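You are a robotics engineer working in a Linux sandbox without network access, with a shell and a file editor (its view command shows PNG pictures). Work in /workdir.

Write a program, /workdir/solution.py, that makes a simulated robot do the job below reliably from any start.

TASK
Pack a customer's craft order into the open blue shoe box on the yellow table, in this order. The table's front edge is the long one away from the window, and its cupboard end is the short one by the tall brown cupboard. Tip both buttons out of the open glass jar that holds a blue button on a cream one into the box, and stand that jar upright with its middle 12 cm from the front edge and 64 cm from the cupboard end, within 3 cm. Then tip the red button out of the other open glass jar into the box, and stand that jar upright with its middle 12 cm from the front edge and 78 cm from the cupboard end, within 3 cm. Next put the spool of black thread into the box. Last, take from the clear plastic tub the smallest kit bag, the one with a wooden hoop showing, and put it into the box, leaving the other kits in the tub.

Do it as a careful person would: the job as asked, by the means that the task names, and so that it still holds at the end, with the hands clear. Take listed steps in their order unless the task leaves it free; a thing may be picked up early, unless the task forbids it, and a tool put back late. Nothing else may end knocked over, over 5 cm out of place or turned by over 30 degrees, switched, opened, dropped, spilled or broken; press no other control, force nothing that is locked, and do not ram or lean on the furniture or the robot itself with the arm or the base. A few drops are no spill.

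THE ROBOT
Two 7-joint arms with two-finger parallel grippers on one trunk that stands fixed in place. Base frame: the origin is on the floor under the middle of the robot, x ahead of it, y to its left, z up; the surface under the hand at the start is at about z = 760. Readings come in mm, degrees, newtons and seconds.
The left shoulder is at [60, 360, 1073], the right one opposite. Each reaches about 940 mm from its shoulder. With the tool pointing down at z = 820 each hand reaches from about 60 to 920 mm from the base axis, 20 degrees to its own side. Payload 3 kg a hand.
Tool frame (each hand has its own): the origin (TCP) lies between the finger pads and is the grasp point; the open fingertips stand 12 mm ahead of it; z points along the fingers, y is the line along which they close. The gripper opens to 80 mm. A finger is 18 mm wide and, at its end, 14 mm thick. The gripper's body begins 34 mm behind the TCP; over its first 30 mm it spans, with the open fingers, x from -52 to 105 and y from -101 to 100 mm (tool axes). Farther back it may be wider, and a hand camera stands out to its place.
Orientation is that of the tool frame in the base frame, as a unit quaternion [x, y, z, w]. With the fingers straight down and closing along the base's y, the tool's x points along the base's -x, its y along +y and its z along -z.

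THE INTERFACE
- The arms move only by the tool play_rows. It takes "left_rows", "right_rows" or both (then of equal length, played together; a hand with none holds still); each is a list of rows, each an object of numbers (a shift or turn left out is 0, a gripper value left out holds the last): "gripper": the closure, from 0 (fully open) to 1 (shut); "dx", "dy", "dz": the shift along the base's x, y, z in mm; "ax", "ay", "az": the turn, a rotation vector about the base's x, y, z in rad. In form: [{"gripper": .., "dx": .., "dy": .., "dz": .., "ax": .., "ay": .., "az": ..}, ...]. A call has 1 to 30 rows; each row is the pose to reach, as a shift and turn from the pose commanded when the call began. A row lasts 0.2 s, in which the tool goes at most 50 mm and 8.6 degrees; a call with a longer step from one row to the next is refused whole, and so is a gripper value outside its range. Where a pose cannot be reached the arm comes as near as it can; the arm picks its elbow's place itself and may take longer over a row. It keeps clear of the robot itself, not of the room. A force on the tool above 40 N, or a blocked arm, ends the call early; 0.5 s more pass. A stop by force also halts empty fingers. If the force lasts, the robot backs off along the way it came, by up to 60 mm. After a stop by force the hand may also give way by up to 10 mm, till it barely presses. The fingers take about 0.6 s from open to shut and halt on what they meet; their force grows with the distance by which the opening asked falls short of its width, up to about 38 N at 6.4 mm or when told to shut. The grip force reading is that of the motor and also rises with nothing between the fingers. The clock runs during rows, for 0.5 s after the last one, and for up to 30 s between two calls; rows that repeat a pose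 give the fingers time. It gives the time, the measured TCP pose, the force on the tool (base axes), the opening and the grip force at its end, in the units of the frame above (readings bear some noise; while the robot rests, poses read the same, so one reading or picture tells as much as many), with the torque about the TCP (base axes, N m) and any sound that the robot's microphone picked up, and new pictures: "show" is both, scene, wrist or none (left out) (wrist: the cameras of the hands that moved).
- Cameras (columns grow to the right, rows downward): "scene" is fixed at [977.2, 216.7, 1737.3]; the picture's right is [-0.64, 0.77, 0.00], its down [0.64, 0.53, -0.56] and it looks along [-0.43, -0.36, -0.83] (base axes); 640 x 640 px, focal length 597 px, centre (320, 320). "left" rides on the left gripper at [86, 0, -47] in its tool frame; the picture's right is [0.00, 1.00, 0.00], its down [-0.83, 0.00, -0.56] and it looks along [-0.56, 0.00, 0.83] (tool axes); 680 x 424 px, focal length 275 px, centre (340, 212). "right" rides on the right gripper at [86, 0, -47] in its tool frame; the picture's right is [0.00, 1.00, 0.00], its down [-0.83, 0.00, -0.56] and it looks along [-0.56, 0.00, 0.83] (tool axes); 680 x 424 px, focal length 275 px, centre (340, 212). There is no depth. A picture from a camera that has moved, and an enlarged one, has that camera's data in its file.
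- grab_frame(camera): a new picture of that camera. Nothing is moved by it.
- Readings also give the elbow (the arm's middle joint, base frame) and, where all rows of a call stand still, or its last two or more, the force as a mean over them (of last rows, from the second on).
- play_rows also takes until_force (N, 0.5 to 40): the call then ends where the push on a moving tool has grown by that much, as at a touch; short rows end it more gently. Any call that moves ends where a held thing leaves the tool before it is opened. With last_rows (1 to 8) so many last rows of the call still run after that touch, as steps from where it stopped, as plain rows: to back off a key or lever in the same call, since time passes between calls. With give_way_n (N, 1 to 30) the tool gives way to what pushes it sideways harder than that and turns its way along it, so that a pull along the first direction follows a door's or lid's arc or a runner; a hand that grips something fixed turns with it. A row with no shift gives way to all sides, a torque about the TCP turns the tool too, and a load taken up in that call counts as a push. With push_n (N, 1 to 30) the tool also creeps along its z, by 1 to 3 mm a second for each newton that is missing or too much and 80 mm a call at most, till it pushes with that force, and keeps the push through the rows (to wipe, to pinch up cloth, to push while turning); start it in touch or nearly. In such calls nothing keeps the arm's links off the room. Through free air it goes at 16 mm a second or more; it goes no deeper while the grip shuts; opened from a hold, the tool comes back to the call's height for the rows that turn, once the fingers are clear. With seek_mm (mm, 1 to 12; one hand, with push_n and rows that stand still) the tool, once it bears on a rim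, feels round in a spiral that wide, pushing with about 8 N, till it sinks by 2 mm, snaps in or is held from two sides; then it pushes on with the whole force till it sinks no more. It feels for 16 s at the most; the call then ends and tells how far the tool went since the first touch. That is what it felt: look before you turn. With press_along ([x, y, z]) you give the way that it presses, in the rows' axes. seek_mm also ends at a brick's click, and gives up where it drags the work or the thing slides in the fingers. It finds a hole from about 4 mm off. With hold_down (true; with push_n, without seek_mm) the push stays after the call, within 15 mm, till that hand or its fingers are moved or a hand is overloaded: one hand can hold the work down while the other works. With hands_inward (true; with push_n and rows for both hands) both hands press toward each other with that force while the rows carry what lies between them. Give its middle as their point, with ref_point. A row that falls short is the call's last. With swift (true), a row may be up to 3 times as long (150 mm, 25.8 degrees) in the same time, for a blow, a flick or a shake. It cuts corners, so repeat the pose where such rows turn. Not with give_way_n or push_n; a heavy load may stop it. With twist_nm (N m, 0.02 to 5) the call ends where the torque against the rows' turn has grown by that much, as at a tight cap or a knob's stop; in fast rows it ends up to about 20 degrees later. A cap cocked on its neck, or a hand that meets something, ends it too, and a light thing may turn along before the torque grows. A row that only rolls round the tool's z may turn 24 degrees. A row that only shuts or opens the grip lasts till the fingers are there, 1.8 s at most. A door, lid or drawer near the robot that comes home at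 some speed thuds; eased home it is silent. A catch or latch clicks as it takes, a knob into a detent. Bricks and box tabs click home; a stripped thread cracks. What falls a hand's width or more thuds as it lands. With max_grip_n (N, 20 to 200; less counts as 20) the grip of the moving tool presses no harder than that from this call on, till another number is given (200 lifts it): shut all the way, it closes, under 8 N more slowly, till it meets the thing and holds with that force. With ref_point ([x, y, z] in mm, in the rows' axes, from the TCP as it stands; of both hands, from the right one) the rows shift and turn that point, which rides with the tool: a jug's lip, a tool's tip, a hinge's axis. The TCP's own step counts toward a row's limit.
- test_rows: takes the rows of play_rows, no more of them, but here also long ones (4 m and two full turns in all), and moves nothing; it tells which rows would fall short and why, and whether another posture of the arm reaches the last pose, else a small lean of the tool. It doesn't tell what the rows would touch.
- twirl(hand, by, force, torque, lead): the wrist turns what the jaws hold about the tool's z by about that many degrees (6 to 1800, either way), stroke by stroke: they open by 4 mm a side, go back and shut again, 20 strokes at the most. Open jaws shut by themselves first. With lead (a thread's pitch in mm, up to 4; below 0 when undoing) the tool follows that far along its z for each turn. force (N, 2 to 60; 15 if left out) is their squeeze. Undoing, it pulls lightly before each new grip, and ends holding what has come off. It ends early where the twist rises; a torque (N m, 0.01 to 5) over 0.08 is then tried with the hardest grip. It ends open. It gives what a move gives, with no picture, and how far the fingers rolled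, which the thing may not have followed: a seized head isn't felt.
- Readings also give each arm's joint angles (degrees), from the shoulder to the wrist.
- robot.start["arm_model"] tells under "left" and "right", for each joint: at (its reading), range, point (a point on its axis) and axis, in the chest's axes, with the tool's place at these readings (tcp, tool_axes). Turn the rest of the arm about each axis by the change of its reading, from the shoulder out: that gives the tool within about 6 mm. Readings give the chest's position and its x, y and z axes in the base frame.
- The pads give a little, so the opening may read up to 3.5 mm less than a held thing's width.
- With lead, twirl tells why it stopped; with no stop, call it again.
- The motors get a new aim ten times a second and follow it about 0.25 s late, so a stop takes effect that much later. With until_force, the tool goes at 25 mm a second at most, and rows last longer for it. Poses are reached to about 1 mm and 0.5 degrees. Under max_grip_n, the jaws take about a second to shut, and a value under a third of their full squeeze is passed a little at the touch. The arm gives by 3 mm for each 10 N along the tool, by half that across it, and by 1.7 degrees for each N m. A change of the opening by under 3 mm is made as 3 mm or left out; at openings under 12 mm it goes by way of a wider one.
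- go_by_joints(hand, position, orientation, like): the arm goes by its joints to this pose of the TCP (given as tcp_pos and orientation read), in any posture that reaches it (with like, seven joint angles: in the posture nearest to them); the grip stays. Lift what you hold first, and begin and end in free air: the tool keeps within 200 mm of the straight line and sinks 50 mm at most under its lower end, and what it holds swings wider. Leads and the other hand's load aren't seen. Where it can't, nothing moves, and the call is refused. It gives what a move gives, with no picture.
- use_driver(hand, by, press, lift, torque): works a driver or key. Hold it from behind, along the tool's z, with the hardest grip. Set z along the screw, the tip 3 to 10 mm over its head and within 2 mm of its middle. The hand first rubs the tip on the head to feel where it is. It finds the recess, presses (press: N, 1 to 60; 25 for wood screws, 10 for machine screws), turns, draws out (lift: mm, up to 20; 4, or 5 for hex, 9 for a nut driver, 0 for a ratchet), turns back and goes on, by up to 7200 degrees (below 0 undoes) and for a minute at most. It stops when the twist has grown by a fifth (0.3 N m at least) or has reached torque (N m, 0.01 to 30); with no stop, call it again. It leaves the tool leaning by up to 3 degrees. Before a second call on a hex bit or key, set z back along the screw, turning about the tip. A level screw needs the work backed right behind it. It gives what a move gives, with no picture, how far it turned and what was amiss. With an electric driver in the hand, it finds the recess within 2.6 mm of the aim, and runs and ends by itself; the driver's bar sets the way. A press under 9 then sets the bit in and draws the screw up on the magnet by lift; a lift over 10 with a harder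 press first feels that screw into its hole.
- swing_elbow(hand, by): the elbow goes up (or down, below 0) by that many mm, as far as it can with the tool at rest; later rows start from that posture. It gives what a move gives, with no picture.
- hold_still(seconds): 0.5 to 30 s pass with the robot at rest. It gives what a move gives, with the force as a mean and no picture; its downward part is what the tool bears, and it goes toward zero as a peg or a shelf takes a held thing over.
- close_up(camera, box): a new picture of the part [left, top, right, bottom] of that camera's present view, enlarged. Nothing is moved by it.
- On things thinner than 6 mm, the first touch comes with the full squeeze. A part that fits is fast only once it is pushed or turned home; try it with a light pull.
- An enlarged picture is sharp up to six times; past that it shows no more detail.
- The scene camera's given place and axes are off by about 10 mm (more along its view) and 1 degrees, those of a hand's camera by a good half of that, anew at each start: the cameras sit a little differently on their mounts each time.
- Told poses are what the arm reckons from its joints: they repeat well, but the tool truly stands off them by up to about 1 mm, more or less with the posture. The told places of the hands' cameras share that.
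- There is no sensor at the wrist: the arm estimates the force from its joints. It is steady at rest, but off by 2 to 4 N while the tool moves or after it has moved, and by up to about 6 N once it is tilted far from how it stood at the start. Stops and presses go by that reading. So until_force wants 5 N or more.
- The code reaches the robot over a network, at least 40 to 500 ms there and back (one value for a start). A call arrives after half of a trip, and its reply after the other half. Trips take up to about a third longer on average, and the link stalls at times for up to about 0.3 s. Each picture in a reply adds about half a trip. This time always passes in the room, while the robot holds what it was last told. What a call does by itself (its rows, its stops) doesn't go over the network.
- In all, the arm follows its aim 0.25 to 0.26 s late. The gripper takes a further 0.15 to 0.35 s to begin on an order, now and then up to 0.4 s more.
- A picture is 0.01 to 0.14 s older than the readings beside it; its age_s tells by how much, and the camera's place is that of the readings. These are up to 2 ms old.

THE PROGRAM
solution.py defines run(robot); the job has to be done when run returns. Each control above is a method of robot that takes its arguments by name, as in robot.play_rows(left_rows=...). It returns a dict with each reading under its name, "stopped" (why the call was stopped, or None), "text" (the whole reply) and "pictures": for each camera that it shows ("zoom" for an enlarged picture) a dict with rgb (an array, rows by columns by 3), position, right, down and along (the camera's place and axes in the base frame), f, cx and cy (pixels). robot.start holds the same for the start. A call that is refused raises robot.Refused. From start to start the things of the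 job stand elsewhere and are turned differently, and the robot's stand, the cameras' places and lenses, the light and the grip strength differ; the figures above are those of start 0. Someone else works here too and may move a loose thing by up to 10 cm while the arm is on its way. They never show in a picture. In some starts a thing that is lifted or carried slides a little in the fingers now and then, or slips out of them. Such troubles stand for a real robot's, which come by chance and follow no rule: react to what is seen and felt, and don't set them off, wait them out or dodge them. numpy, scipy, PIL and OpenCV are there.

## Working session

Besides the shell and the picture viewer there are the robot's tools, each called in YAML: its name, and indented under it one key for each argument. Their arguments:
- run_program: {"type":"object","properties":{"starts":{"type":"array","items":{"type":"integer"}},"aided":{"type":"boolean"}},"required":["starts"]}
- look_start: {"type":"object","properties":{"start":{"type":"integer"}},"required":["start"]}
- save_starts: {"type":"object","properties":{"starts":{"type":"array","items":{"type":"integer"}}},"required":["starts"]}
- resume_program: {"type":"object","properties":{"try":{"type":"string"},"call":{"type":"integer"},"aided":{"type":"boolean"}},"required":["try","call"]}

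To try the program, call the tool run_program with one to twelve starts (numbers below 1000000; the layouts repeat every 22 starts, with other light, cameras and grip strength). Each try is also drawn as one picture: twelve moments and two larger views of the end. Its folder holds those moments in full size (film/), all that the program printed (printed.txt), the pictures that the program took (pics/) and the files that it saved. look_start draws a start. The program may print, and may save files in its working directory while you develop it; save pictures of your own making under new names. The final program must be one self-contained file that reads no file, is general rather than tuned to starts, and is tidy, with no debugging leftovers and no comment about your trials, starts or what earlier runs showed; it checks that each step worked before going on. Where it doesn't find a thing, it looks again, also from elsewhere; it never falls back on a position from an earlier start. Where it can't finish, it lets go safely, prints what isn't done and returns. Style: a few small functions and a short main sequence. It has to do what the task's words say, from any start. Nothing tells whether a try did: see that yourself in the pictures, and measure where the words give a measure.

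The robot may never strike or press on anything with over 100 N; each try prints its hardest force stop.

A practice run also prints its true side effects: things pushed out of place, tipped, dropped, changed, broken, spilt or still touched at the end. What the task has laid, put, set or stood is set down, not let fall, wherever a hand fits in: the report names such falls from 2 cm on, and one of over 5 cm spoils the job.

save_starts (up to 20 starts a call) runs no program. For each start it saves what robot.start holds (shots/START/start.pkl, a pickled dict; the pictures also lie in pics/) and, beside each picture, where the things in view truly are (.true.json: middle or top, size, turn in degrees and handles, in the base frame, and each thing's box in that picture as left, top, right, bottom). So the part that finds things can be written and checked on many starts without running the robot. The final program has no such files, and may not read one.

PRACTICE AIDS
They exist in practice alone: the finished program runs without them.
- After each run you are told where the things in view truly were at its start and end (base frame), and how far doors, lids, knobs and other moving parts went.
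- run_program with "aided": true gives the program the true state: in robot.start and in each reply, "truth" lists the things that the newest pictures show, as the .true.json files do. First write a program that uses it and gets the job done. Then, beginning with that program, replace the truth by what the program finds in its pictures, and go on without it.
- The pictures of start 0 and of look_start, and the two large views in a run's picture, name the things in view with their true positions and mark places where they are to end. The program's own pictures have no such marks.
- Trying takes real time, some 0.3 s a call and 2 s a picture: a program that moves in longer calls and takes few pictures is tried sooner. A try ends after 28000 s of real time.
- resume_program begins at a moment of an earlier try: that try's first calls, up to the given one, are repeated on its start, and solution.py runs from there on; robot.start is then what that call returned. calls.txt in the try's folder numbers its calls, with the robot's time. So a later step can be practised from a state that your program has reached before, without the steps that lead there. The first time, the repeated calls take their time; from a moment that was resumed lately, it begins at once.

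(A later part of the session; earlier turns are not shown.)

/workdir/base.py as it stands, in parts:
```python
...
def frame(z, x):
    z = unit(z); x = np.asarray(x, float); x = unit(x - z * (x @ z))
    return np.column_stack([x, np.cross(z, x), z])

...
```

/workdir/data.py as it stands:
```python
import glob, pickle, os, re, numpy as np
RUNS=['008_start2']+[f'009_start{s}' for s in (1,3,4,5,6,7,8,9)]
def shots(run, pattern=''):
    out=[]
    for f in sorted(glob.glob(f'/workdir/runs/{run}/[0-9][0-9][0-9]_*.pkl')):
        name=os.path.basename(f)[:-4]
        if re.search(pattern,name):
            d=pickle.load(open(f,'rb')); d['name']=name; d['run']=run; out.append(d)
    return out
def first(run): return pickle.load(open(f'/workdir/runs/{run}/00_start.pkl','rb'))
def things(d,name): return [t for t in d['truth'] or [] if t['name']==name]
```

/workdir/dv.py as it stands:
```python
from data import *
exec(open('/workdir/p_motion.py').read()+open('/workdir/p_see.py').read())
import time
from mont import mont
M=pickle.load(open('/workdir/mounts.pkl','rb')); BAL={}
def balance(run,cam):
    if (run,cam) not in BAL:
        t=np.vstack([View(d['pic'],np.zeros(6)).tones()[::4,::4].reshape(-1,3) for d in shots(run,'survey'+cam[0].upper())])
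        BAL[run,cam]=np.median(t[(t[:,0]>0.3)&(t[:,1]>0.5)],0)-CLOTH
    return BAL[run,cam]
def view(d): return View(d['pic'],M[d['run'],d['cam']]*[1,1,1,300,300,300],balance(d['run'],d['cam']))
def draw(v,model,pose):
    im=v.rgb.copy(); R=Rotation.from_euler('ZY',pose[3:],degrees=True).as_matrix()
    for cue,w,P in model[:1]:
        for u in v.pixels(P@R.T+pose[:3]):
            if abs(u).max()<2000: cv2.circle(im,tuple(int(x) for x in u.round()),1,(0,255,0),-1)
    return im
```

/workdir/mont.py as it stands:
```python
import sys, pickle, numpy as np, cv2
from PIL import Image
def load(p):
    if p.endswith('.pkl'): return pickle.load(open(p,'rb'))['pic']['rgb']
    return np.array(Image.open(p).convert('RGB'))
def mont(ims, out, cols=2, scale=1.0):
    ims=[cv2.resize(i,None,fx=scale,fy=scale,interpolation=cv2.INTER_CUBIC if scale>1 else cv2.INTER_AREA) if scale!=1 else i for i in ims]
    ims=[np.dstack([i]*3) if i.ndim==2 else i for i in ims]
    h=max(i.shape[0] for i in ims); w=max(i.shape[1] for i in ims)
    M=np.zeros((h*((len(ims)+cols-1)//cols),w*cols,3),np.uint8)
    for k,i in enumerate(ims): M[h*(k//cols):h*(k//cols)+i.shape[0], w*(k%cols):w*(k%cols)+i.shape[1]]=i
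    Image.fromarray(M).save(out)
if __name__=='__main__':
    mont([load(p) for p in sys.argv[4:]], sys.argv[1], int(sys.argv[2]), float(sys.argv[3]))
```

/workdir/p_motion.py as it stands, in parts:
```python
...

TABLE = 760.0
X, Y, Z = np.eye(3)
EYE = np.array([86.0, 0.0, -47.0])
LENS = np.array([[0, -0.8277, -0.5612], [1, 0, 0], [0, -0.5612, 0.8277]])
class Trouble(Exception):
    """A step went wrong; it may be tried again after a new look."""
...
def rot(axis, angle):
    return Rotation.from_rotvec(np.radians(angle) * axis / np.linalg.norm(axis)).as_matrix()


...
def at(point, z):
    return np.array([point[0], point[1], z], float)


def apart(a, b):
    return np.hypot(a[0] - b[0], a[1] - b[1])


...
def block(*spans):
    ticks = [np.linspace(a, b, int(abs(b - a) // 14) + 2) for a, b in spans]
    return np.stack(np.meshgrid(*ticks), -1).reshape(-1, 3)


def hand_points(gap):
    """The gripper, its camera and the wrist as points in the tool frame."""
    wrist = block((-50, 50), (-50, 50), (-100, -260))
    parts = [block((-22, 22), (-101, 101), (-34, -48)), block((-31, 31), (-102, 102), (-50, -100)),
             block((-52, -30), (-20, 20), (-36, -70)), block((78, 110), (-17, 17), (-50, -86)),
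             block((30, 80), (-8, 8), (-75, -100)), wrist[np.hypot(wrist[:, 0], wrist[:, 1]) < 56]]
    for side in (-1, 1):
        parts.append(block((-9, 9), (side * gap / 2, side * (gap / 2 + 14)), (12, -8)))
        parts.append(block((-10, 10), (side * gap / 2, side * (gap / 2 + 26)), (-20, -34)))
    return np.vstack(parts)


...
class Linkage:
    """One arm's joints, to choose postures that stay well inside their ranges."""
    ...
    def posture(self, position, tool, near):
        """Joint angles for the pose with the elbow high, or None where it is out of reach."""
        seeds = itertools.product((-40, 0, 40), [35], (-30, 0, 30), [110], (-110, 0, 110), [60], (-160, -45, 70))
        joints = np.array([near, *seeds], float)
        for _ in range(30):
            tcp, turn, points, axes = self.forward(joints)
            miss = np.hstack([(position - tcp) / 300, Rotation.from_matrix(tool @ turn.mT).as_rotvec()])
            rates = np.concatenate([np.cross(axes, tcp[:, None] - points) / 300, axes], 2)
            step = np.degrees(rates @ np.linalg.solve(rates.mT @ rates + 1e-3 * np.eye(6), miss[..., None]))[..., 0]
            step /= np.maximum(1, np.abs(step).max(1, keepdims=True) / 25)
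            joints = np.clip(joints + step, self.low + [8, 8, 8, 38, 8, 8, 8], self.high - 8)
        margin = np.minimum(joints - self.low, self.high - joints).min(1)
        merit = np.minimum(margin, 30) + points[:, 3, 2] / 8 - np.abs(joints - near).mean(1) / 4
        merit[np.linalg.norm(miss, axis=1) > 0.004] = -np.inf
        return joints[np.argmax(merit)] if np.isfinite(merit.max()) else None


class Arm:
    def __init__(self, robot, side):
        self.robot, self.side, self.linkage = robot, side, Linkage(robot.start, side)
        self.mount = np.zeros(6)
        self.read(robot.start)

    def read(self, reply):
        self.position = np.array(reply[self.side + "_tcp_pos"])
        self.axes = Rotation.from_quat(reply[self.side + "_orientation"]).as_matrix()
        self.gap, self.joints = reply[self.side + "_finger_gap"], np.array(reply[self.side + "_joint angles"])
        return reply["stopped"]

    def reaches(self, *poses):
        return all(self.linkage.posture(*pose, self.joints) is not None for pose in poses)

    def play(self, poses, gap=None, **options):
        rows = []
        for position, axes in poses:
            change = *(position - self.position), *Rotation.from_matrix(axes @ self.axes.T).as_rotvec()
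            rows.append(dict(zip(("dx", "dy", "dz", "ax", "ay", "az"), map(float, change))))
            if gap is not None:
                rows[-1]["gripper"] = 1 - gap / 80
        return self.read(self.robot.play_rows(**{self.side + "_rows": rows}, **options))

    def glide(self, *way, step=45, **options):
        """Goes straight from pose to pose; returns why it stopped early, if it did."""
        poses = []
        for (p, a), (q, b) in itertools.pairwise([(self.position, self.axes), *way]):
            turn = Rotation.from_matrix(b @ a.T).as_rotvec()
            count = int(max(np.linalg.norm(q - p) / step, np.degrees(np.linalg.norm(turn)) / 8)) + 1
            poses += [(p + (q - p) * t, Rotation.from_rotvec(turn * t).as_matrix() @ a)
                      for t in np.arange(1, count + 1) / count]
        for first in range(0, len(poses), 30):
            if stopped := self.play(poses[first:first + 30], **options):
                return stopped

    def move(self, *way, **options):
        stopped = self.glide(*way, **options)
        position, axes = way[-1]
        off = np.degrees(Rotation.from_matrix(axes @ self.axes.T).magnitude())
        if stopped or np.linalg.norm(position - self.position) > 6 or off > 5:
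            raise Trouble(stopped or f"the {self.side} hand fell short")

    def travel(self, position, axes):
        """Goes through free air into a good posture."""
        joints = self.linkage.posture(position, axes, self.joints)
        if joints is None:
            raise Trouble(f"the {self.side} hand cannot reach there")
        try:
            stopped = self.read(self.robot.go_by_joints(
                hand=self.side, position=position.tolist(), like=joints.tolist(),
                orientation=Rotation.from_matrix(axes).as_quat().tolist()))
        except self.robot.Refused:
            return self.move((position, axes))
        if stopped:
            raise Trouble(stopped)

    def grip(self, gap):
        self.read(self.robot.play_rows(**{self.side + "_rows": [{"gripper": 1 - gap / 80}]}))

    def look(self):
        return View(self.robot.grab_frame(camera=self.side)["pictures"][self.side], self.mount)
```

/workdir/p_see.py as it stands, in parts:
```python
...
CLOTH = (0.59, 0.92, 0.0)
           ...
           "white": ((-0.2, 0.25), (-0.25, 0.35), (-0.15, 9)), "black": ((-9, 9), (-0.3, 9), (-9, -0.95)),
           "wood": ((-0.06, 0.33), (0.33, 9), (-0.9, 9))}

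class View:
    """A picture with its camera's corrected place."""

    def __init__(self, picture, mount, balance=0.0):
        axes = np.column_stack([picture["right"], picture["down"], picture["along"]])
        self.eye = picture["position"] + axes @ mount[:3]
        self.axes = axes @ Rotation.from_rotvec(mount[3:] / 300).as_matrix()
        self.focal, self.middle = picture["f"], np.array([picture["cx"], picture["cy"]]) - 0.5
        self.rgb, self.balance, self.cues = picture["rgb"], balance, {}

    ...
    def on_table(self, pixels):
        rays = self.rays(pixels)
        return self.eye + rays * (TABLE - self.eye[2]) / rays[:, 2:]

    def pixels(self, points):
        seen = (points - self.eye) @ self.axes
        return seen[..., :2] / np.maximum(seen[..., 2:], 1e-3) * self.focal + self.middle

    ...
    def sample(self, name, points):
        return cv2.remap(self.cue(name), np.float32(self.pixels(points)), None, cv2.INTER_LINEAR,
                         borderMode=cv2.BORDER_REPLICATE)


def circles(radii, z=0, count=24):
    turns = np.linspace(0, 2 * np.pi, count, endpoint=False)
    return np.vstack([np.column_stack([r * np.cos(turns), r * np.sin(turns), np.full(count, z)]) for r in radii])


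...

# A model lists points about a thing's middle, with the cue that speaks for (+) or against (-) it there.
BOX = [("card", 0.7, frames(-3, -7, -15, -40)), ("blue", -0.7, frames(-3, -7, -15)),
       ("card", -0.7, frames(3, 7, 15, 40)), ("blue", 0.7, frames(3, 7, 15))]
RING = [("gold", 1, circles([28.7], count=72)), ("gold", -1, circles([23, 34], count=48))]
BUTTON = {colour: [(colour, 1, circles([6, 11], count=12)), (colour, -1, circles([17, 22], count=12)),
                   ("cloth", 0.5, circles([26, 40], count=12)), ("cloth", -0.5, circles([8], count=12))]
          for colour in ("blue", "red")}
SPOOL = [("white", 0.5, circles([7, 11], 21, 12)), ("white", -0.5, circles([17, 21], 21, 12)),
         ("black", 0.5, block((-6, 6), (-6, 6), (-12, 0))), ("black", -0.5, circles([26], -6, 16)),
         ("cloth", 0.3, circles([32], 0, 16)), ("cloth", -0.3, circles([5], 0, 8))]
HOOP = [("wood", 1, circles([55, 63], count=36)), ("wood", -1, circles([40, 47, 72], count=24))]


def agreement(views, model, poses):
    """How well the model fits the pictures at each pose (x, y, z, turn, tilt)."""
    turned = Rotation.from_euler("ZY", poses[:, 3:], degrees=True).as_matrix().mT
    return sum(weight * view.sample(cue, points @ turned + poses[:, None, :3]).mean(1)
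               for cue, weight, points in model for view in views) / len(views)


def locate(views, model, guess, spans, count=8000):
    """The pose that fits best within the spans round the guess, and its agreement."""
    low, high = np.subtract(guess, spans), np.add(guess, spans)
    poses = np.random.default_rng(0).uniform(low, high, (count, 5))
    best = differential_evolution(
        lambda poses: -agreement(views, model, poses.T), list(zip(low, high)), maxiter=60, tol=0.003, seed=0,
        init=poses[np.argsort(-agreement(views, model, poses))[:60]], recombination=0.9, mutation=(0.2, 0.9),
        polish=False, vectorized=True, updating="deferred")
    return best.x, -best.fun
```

View /workdir/v/m.png

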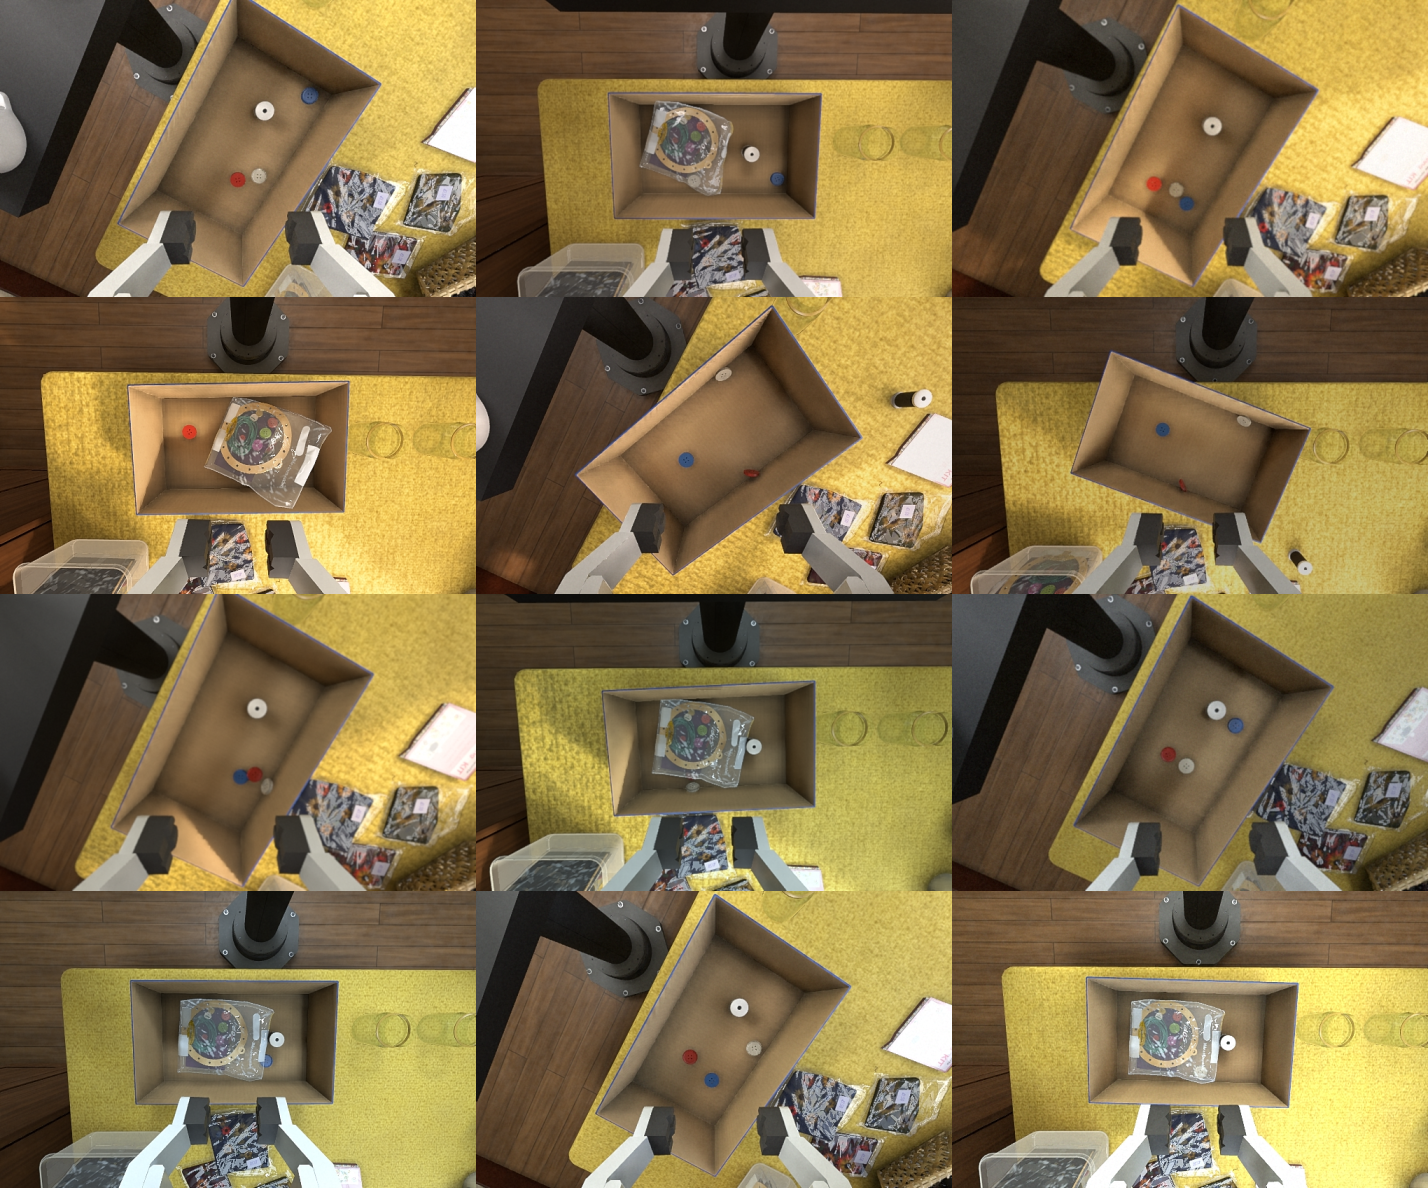

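```bash
cd /workdir; cp p_motion.py p_motion_v1.py; cp p_see.py p_see_v1.py
python - <<'E'
s=open('p_motion.py').read()
s=s.replace('''TABLE = 760.0
''','''TABLE = 760.0
CLEAR = TABLE + 225
''')
s=s.replace('''    """The gripper, its camera and the wrist as points in the tool frame."""''','''    """The gripper, its camera and the wrist, with their way in, as points in the tool frame."""''')
s=s.replace("block((-31, 31), (-102, 102), (-50, -100))","block((-31, 31), (-102, 102), (-50, -160))").replace("block((78, 110), (-17, 17), (-50, -86))","block((78, 110), (-17, 17), (-50, -146))")
s=s.replace("self.low + [8, 8, 8, 38, 8, 8, 8]","self.low + [8, 8, 8, 32, 8, 8, 8]")
s=s[:s.index('class Arm:')]+'''class Arm:
    def __init__(self, robot, side):
        self.robot, self.side, self.linkage = robot, side, Linkage(robot.start, side)
        self.sign = 1 if side == "left" else -1
        self.mount, self.balance, self.source, self.thuds = np.zeros(6), 0.0, None, 0
        self.read(robot.start)

    def read(self, reply):
        self.position = np.array(reply[self.side + "_tcp_pos"])
        self.axes = Rotation.from_quat(reply[self.side + "_orientation"]).as_matrix()
        self.gap, self.joints = reply[self.side + "_finger_gap"], np.array(reply[self.side + "_joint angles"])
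        self.thuds += reply["text"].count("thud")
        return reply["stopped"]

    def picture(self):
        return self.robot.grab_frame(camera=self.side)["pictures"][self.side]

    def look(self):
        return [View(self.picture(), self.mount, self.balance)]

    def bearing(self, point):
        return np.degrees(np.arctan2(*(point[:3] - self.linkage.points[0])[1::-1]))

    def reaches(self, *poses):
        return all(self.linkage.posture(*pose, self.joints) is not None for pose in poses)

    def play(self, poses, **options):
        changes = [(*(position - self.position), *Rotation.from_matrix(axes @ self.axes.T).as_rotvec())
                   for position, axes in poses]
        rows = [dict(zip(("dx", "dy", "dz", "ax", "ay", "az"), map(float, change))) for change in changes]
        return self.read(self.robot.play_rows(**{self.side + "_rows": rows}, **options))

    def glide(self, *way, step=40, **options):
        """Goes straight from pose to pose; returns why it stopped early, if it did."""
        poses = []
        for (p, a), (q, b) in itertools.pairwise([(self.position, self.axes), *way]):
            turn = Rotation.from_matrix(b @ a.T).as_rotvec()
            count = int(max(np.linalg.norm(q - p) / step, np.degrees(np.linalg.norm(turn)) / 8)) + 1
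            poses += [(p + (q - p) * t, Rotation.from_rotvec(turn * t).as_matrix() @ a)
                      for t in np.arange(1, count + 1) / count]
        for first in range(0, len(poses), 30):
            if stopped := self.play(poses[first:first + 30], **options):
                return stopped

    def move(self, *way, **options):
        stopped = self.glide(*way, **options)
        position, axes = way[-1]
        off = np.degrees(Rotation.from_matrix(axes @ self.axes.T).magnitude())
        if stopped or np.linalg.norm(position - self.position) > 6 or off > 5:
            raise Trouble(stopped or f"the {self.side} hand fell short")

    def rise(self, height=CLEAR):
        if self.position[2] < height - 40:
            self.glide((at(self.position, height), self.axes), step=25)

    def travel(self, position, axes):
        """Goes through free air into a good posture."""
        joints = self.linkage.posture(position, axes, self.joints)
        if joints is None:
            raise Trouble(f"the {self.side} hand cannot reach there")
        self.rise()
        try:
            stopped = self.read(self.robot.go_by_joints(
                hand=self.side, position=position.tolist(), like=joints.tolist(),
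                orientation=Rotation.from_matrix(axes).as_quat().tolist()))
        except self.robot.Refused:
            return self.move((position, axes))
        if stopped:
            raise Trouble(stopped)

    def grip(self, gap):
        self.source = None
        if abs(gap - self.gap) > 2:
            self.read(self.robot.play_rows(**{self.side + "_rows": [{"gripper": 1 - gap / 80}]}))

    def seize(self, thinnest, thickest):
        """Shuts the fingers, and opens them again unless they hold something of this width."""
        opening = min(self.gap, 80)
        self.grip(0)
        if not thinnest < self.gap < thickest:
            self.grip(opening)
            raise Trouble("the fingers did not get a proper hold")
        self.source = self.position, self.axes

    def holds(self):
        return self.source is not None and self.gap > 0.5

    def set_down(self, position, axes, opening):
        """Lowers the load till it stands, at about this pose, and lets go."""
        self.move((position + 20 * Z, axes), step=25)
        self.glide((position - 12 * Z, axes), step=5, until_force=6)
        self.grip(opening)
'''
open('p_motion.py','w').write(s)
s=open('p_see.py').read()
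s=s.replace('''           "wood": ((-0.06, 0.33), (0.33, 9), (-0.9, 9))}''','''           "wood": ((-0.06, 0.33), (0.33, 9), (-0.9, 9)), "cream": ((-0.2, 0.3), (-0.1, 0.55), (-0.7, 9))}''')
s=s.replace("def __init__(self, picture, mount, balance=0.0):","def __init__(self, picture, mount=np.zeros(6), balance=0.0):")
s=s.replace('''for colour in ("blue", "red")}''','''for colour in ("blue", "cream", "red")}''')
s=s.replace('''HOOP = [("wood", 1, circles([55, 63], count=36)), ("wood", -1, circles([40, 47, 72], count=24))]''','''HOOP = [("wood", 1, circles([54.5, 59, 64], count=36)), ("wood", -1, circles([42, 49.5, 69], count=36))]
CORNER = [("cloth", 1, edges(4, 12, 40)), ("cloth", -1, edges(-4, -12, -40))]''')
s=s.replace('''

# A model lists''','''

def edges(*margins):
    """Points that far inside the table's front edge and its cupboard end, from the corner between them."""
    return np.vstack([block(*spans, (0, 0))[::8] for margin in margins
                      for spans in (((margin, margin), (50, 850)), ((50, 400), (margin, margin)))])


# A model lists''')
s=s[:s.index('def agreement')]+'''def agreement(views, model, poses):
    """How well the model fits at each pose (x, y, z, turn, tilt), in the two pictures that show it best."""
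    turned, scores = Rotation.from_euler("ZY", poses[:, 3:], degrees=True).as_matrix().mT, 0
    for cue, weight, points in model:
        placed = points @ turned + poses[:, None, :3]
        scores += weight * np.array([view.sample(cue, placed).mean(1) for view in views])
    return np.sort(scores, 0)[-2:].mean(0)


def locate(views, model, guess, spans):
    """The pose that fits best within the spans round the guess, and its agreement."""
    low, high = np.subtract(guess, spans), np.add(guess, spans)
    batches = np.random.default_rng(0).uniform(low, high, (8 if len(views) == 1 else 16, 1000, 5))
    order = np.argsort(-np.concatenate([agreement(views, model, poses) for poses in batches]))
    best = differential_evolution(
        lambda poses: -agreement(views, model, poses.T), list(zip(low, high)), maxiter=60, tol=0.003, seed=0,
        init=np.vstack(batches)[order[:60]], recombination=0.9, mutation=(0.2, 0.9),
        polish=False, vectorized=True, updating="deferred")
    return best.x, -best.fun


def cloth_balance(pictures):
    tones = np.vstack([View(picture).tones()[::4, ::4].reshape(-1, 3) for picture in pictures])
    return np.median(tones[(tones[:, 0] > 0.3) & (tones[:, 1] > 0.5)], 0) - CLOTH


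def mount_error(pictures, balance):
    """The shift and turn of a hand's camera that makes the cloth's weave coincide in all its pictures."""
    sift, features, pairs = cv2.SIFT_create(3000, contrastThreshold=0.01), [], []
    for picture in pictures:
        cloth = np.uint8(View(picture, balance=balance).cue("cloth") > 0.5)
        keys, looks = sift.detectAndCompute(cv2.cvtColor(picture["rgb"], cv2.COLOR_RGB2GRAY), cloth)
        if len(keys) > 10:
            features.append((picture, np.array([key.pt for key in keys]) - 0.25, looks))
    for (one, spots, looks), (two, other_spots, other_looks) in itertools.combinations(features, 2):
        same = np.array([(a.queryIdx, a.trainIdx) for a, b in cv2.BFMatcher().knnMatch(looks, other_looks, k=2)
                         if a.distance < 0.8 * b.distance], int).reshape(-1, 2)
        pairs.append((one, spots[same[:, 0]], two, other_spots[same[:, 1]]))

    def misfit(mount):
        return np.concatenate([mount / 20] + [(View(one, mount).on_table(a) - View(two, mount).on_table(b)).ravel()
                                              for one, a, two, b in pairs])

    mount = np.zeros(6)
    for scale in (5, 1.5, 0.5):
        mount = least_squares(misfit, mount, loss="cauchy", f_scale=scale).x
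    return mount
'''
open('p_see.py','w').write(s)
E
cat > t12.py <<'E'
from dv import *
def near(d,name,p):
    T=[np.array(t['centre']) for t in things(d,name)]
    return min(T,key=lambda c:apart(c,p)) if T else np.full(3,np.nan)
for run in RUNS:
    D=shots(run,'survey|006_kit_front'); V=[view(d) for d in D]; allt=dict(truth=sum([d['truth'] for d in D],[])+first(run)['truth'])
    corner=np.array(things(allt,'yellow table')[0]['top'])-[160,860,0]
    out=run+' '
    t=time.time(); p,s=locate(V,CORNER,[400,-500,TABLE,0,0],[200,250,0,15,0]); g=p[:3]+rot(Z,p[3])@[120,780,0]-corner-[120,780,0]
    out+=f'corner {(p[:2]-corner[:2]).round(1)} {p[3]:.2f} goal {g[:2].round(1)} s={s:.2f} {time.time()-t:.0f}s'
    for name,tn,model,rest,play in [('box','shoe box',BOX,(876,90,0),(0,90,0)),('blue','coat button',BUTTON['blue'],(771,0,0),(0,0,0)),('red','coat button',BUTTON['red'],(769,0,0),(0,0,0)),('spool','thread spool',SPOOL,(781,0,0),(0,0,0)),('hoop','dream catcher kit',HOOP,(837,0,95),(3,20,6))]:
        t=time.time(); p,s=locate(V,model,[650,0,*rest],[300,550,*play]); out+=f' | {name} {(p[:2]-near(allt,tn,p)[:2]).round().astype(int)} {s:.2f} {time.time()-t:.0f}s'
        if name in('blue','red'):
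            q,s=locate(V,RING,[*p[:2],832,0,0],[20,20,0,0,0]); out+=f' ring {(q[:2]-near(allt,"tall jam jar",q)[:2]).round().astype(int)} {s:.2f}'
    print(out,flush=True)
E
python t12.py
```

```text
008_start2 corner [-8.3 -3.1] -0.09 goal [-7.  -3.3] s=0.80 1s | box [2 0] 0.84 2s | blue [2 1] 1.16 0s ring [0 0] 1.42 | red [-1  0] 1.31 1s ring [0 0] 1.27 | spool [-1  1] 1.12 1s | hoop [-6 13] 0.72 1s
009_start1 corner [-3.8 -5. ] 0.10 goal [-5.1 -4.8] s=0.87 1s | box [2 1] 0.75 2s | blue [1 0] 1.21 0s ring [0 1] 1.21 | red [-1  0] 1.17 0s ring [-1  1] 1.01 | spool [-1  1] 1.14 1s | hoop [-5 13] 0.68 1s
009_start3 corner [-14.8  -3. ] -0.09 goal [-13.6  -3.1] s=0.81 1s | box [0 2] 0.81 2s | blue [1 2] 1.37 0s ring [0 0] 1.20 | red [-1  0] 1.12 0s ring [0 0] 0.99 | spool [-1 -1] 1.15 1s | hoop [-4 13] 0.68 1s
009_start4 corner [-8.8 -6.7] -0.02 goal [-8.6 -6.7] s=0.90 1s | box [ 0 -2] 0.82 2s | blue [1 1] 1.19 0s ring [0 0] 1.19 | red [-1  0] 1.26 0s ring [0 0] 0.86 | spool [-1  1] 1.11 1s | hoop [-7 12] 0.67 1s
009_start5 corner [-13.5  -5.2] -0.42 goal [-7.8 -6.1] s=0.72 1s | box [ 0 -1] 0.67 2s | blue [  55 -308] 0.79 0s ring [  50 -327] 0.27 | red [-1 -1] 1.23 0s ring [ 0 -1] 1.16 | spool [0 1] 1.18 1s | hoop [-6 12] 0.68 1s
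009_start6 corner [-17.9  -4. ] -0.29 goal [-13.9  -4.6] s=0.71 1s | box [-1  0] 0.66 2s | blue [-164  -99] 0.90 0s ring [-145  -80] 0.32 | red [-2 -1] 1.19 1s ring [-1 -1] 1.16 | spool [1 0] 1.14 1s | hoop [-6 11] 0.65 1s
009_start7 corner [-2.4 -5.3] 0.37 goal [-7.4 -4.6] s=0.70 1s | box [1 0] 0.74 2s | blue [ 0 -1] 1.29 0s ring [0 0] 1.17 | red [-1 -1] 1.12 0s ring [2 2] 0.62 | spool [0 0] 1.11 1s | hoop [-7 13] 0.71 1s
009_start8 corner [-16.9  -3.4] -0.38 goal [-11.8  -4.2] s=0.86 1s | box [0 0] 0.83 2s | blue [0 2] 1.15 0s ring [-1  0] 1.26 | red [-2 -1] 1.25 0s ring [-1  0] 1.10 | spool [-1 -1] 1.11 1s | hoop [-7 13] 0.72 1s
009_start9 corner [-8.8 -4.3] 0.07 goal [-9.7 -4.2] s=0.78 1s | box [ 0 -1] 0.84 2s | blue [0 0] 1.18 0s ring [ 0 -1] 1.38 | red [-1  0] 1.29 0s ring [ 0 -1] 1.20 | spool [0 1] 1.13 1s | hoop [-6 13] 0.69 1s
```

```bash
cd /workdir; sed -i 's/(colour, -1, circles(\[17, 22\], count=12))/(colour, -2, circles([18, 24], count=12))/' p_see.py
cat > t13.py <<'E'
from dv import *
def near(d,name,p):
    T=[np.array(t['centre']) for t in things(d,name)]
    return min(T,key=lambda c:apart(c,p)) if T else np.full(3,np.nan)
def false(V,model,rest,excl,c=(650,0),r=(300,550)):
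    P=np.array([[x,y,*rest] for x in np.arange(c[0]-r[0],c[0]+r[0],4.) for y in np.arange(c[1]-r[1],c[1]+r[1],4.) if all(apart((x,y),e)>45 for e in excl)])
    S=np.concatenate([agreement(V,model,q) for q in np.array_split(P,20)]); return f'{S.max():.2f}'
for run in RUNS[1:]:
    D=shots(run,'survey|006_kit_front'); V=[view(d) for d in D]; allt=dict(truth=sum([d['truth'] for d in D],[])+first(run)['truth'])
    out=run+' '
    C=lambda n:[t['centre'] for t in things(allt,n)]
    for name,tn,model,rest in [('blue','coat button',BUTTON['blue'],(771,0,0)),('red','coat button',BUTTON['red'],(769,0,0)),('ring','tall jam jar',RING,(832,0,0)),('spool','thread spool',SPOOL,(781,0,0)),('hoop','dream catcher kit',HOOP,(837,0,95))]:
        ex=list({tuple(c) for c in C(tn)})
        p,s=locate(V,model,[650,0,*rest],[300,550,0,0,0]); out+=f' | {name} {(p[:2]-near(allt,tn,p)[:2]).round().astype(int)} {s:.2f} F{false(V,model,rest,ex)}'
    print(out,flush=True)
    out='     '
    for d in shots(run,'box_in'):
        c=near(d,'thread spool',[540,-100]); p,s=locate([view(d)],SPOOL,[*c[:2],785,0,0],[40,40,0,0,0]); out+=f' spool-in-box {(p[:2]-c[:2]).round()} {s:.2f} F'+false([view(d)],SPOOL,(785,0,0),[c],near(d,'shoe box',c),(80,140))
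    for d in shots(run,'kit_end'):
        c=near(d,'shoe box',[540,-100]); p,s=locate([view(d)],HOOP,[*c[:2],785,0,0],[50,110,20,180,25]); out+=f' hoop-in-box {(p-near(d,"dream catcher kit",c)).round() if 0 else p.round()} {s:.2f}'
        for j in things(d,'tall jam jar')[:1]:
            out+=' empty '+' '.join(f"{locate([view(d)],BUTTON[k],[*j['centre'][:2],768,0,0],[20,20,0,0,0])[1]:.2f}" for k in BUTTON)
    for d in shots(run,'jar0_pre|jar0_at|jar1_pre|jar1_at')[:2]:
        b=things(d,'coat button'); c=min((t['centre'] for t in b),key=lambda c:apart(c,d['p'])); p,s=locate([view(d)],BUTTON['blue'],[*c[:2],771,0,0],[110,110,0,0,0]); out+=f' {d["name"][-3:]} {(p[:2]-c[:2]).round()} {s:.2f}'
    print(out,flush=True)
E
python t13.py
```

```text
009_start1  | blue [1 0] 1.21 F0.64 | red [-1  0] 1.17 F0.56 | ring [0 1] 1.21 F0.40 | spool [-1  1] 1.14 F0.50 | hoop [-5 13] 0.68 F0.17
      spool-in-box [-2. -1.] 0.54 F0.50 hoop-in-box [ 461. -184.  769.   87.   10.] 0.64 empty 0.05 0.05 0.05 pre [-1.  1.] 1.50 _at [-1.  0.] 1.48
009_start3  | blue [1 2] 1.37 F0.46 | red [-1  1] 1.12 F0.52 | ring [0 0] 0.99 F0.44 | spool [-1 -1] 1.15 F0.59 | hoop [-6 14] 0.68 F0.14
      pre [ 1. -0.] 1.50 _at [ 2. -0.] 1.47
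009_start4  | blue [1 1] 1.19 F0.56 | red [-1  0] 1.26 F0.91 | ring [0 0] 0.86 F0.38 | spool [-1  1] 1.11 F0.51 | hoop [-6 12] 0.67 F0.20
      spool-in-box [ 0. -1.] 0.45 F0.50 hoop-in-box [ 509.  -16.  805. -141.   25.] 0.65 empty 0.06 0.07 0.06 pre [-1.  0.] 1.49 _at [ 1. -5.] 1.46
009_start5  | blue [ 1 -1] 1.36 F0.66 | red [-1 -1] 1.23 F0.69 | ring [ 0 -1] 1.16 F0.42 | spool [0 1] 1.18 F0.53 | hoop [-5 11] 0.67 F0.17
      pre [-0. -2.] 1.50 _at [-2. -3.] 1.49
009_start6  | blue [  52 -306] 0.62 F0.62 | red [-2 -1] 1.19 F0.79 | ring [-1 -1] 1.16 F0.42 | spool [1 0] 1.14 F0.61 | hoop [-7 12] 0.64 F0.16
      spool-in-box [-2. -3.] 1.08 F0.35 hoop-in-box [ 531. -253.  805.  142.   11.] 0.15 empty 0.32 0.31 0.32 pre [1. 1.] 1.50 _at [-0. -4.] 1.46
009_start7  | blue [ 0 -1] 1.29 F0.60 | red [-1 -1] 1.07 F0.89 | ring [2 2] 0.62 F0.40 | spool [0 0] 1.11 F0.51 | hoop [-6 13] 0.70 F0.16
      spool-in-box [-1. -1.] 0.50 F0.50 hoop-in-box [474. -75. 782. -34.  -0.] 0.68 empty 0.09 0.14 0.09 pre [-0.  2.] 1.50 _at [0. 2.] 1.49
009_start8  | blue [0 1] 1.15 F0.60 | red [-2 -1] 1.25 F0.58 | ring [-1  0] 1.10 F0.43 | spool [-1 -1] 1.11 F0.48 | hoop [-7 13] 0.71 F0.15
      spool-in-box [-1. -2.] 0.51 F0.47 hoop-in-box [ 517. -170.  783.  -27.  -13.] 0.70 empty 0.08 0.09 0.08 pre [-1.  0.] 1.50 _at [ 2. -4.] 1.47
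009_start9  | blue [0 0] 1.18 F0.60 | red [-1  0] 1.29 F0.48 | ring [ 0 -1] 1.20 F0.41 | spool [0 1] 1.13 F0.49 | hoop [-6 13] 0.69 F0.14
      spool-in-box [-2. -3.] 0.54 F0.50 hoop-in-box [ 573. -102.  785.   36.    4.] 0.58 empty 0.04 0.05 0.04 pre [1. 2.] 1.50 _at [-1. -3.] 1.46
```

```bash
cd /workdir; cat > t14.py <<'E'
from dv import *
ims=[]
for run,col,z in (('009_start6','blue',771),('009_start4','red',769),('009_start7','red',769)):
    D=shots(run,'survey|006_kit_front'); V=[view(d) for d in D]; allt=dict(truth=sum([d['truth'] for d in D],[])+first(run)['truth'])
    ex=list({tuple(t['centre']) for t in things(allt,'coat button')})
    if col=='blue': p=np.array([*[e for e in ex if e[2]==771][0],0,0.])
    else:
        P=np.array([[x,y,z,0,0] for x in np.arange(350,950,4.) for y in np.arange(-550,550,4.) if all(apart((x,y),e)>45 for e in ex)])
        S=np.concatenate([agreement(V,BUTTON[col],q) for q in np.array_split(P,20)]); p=P[S.argmax()]
    print(run,p,[round(float(agreement([v],BUTTON[col],p[None])[0]),2) for v in V])
    for v in V:
        u=v.pixels(p[:3]); ims.append(cv2.getRectSubPix(v.rgb,(60,60),tuple(map(float,np.clip(u,0,680)))))
    for v in V:
        u=v.pixels(p[:3]); ims.append(cv2.getRectSubPix(np.uint8(255*v.cue(col)),(60,60),tuple(map(float,np.clip(u,0,680)))))
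mont(ims,'v/m.png',6,2.5)
E
python t14.py
```

```text
009_start6 [650. 120. 771.   0.   0.] [0.91, 0.97, 0.0, 0.18, 0.9, 1.02]
009_start4 [722. -34. 769.   0.   0.] [0.23, 0.43, 0.84, 0.19, 0.35, 0.99]
009_start7 [670. -34. 769.   0.   0.] [0.3, 0.7, 0.27, 0.28, 0.79, 1.0]
```

View /workdir/v/m.png

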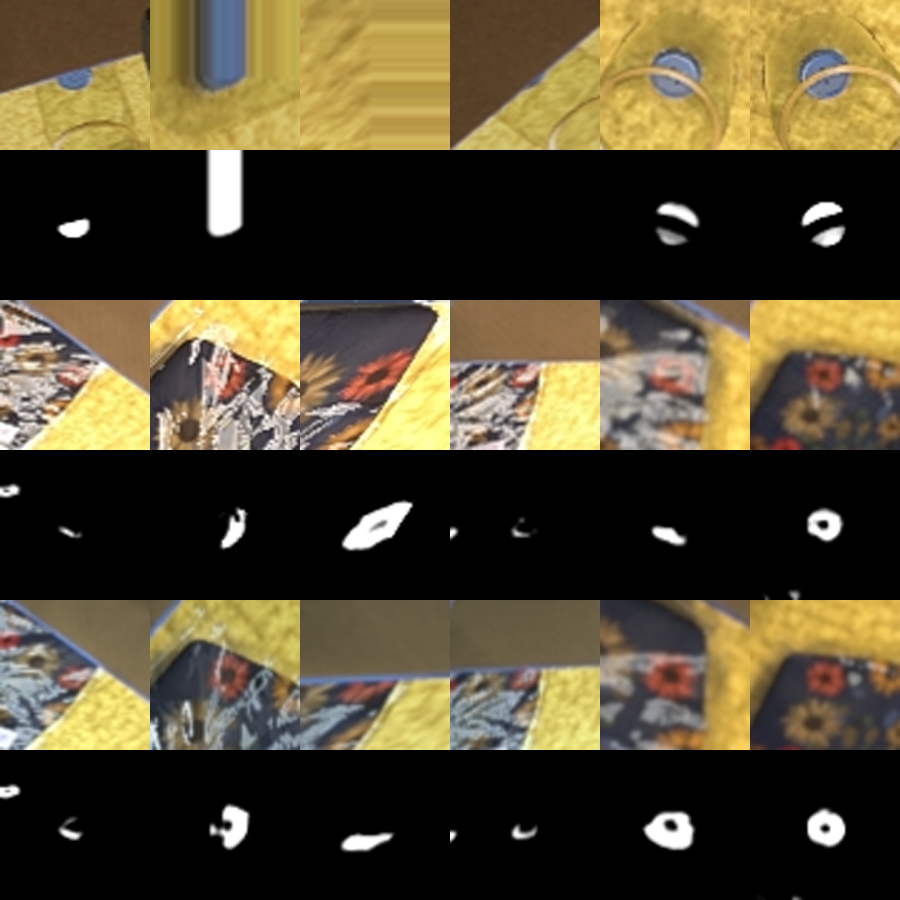

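```bash
cd /workdir; python - <<'E'
s=open('p_see.py').read()
a=s.index('BUTTON = {'); b=s.index('SPOOL = [')
s=s[:a]+'''BUTTON = {colour: [(colour, 1, circles([5, 10], count=12)), (colour, -1.5, circles([19, 26], count=12)),
                   ("cloth", 1, circles([22, 34], count=12)), ("cloth", -1, circles([8], count=12))]
          for colour in ("blue", "cream", "red")}
'''+s[b:]
s=s.replace("(8 if len(views) == 1 else 16, 1000, 5)","(8 * len(views), 1000, 5)")
open('p_see.py','w').write(s)
E
sed -i "s/,('ring','tall jam jar',RING,(832,0,0)),('spool','thread spool',SPOOL,(781,0,0)),('hoop','dream catcher kit',HOOP,(837,0,95))//" t13.py; python t13.py | sed 's/spool-in.*empty/empty/'
```

```text
009_start1  | blue [2 2] 1.71 F1.03 | red [0 1] 1.68 F0.89
      empty 0.10 0.10 0.10 pre [-0.  4.] 1.99 _at [-2.  0.] 1.93
009_start3  | blue [1 1] 1.96 F0.89 | red [-1 -1] 1.71 F0.84
      pre [0. 4.] 1.99 _at [-1. -2.] 1.93
009_start4  | blue [2 0] 1.76 F0.95 | red [-2 -1] 1.87 F1.09
      empty 0.12 0.13 0.12 pre [-1. -1.] 1.94 _at [ 2. -5.] 1.92
009_start5  | blue [ 1 -1] 1.97 F0.93 | red [-1 -1] 1.78 F0.89
      pre [-3. -1.] 1.97 _at [-1. -2.] 1.93
009_start6  | blue [0 2] 1.54 F1.08 | red [-2 -1] 1.75 F0.94
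      empty 0.59 0.58 0.59 pre [0. 3.] 1.98 _at [ 0. -2.] 1.92
009_start7  | blue [-1 -2] 1.80 F0.92 | red [-2 -1] 1.67 F1.08
      empty 0.19 0.23 0.19 pre [-1.  5.] 2.00 _at [-3.  2.] 1.97
009_start8  | blue [-1  0] 1.57 F1.04 | red [-2 -1] 1.86 F0.90
      empty 0.15 0.16 0.15 pre [-2.  1.] 1.96 _at [ 0. -4.] 1.92
009_start9  | blue [0 0] 1.71 F1.01 | red [-1 -2] 1.89 F0.83
      empty 0.08 0.09 0.08 pre [-4.  2.] 1.96 _at [ 1. -3.] 1.92
```

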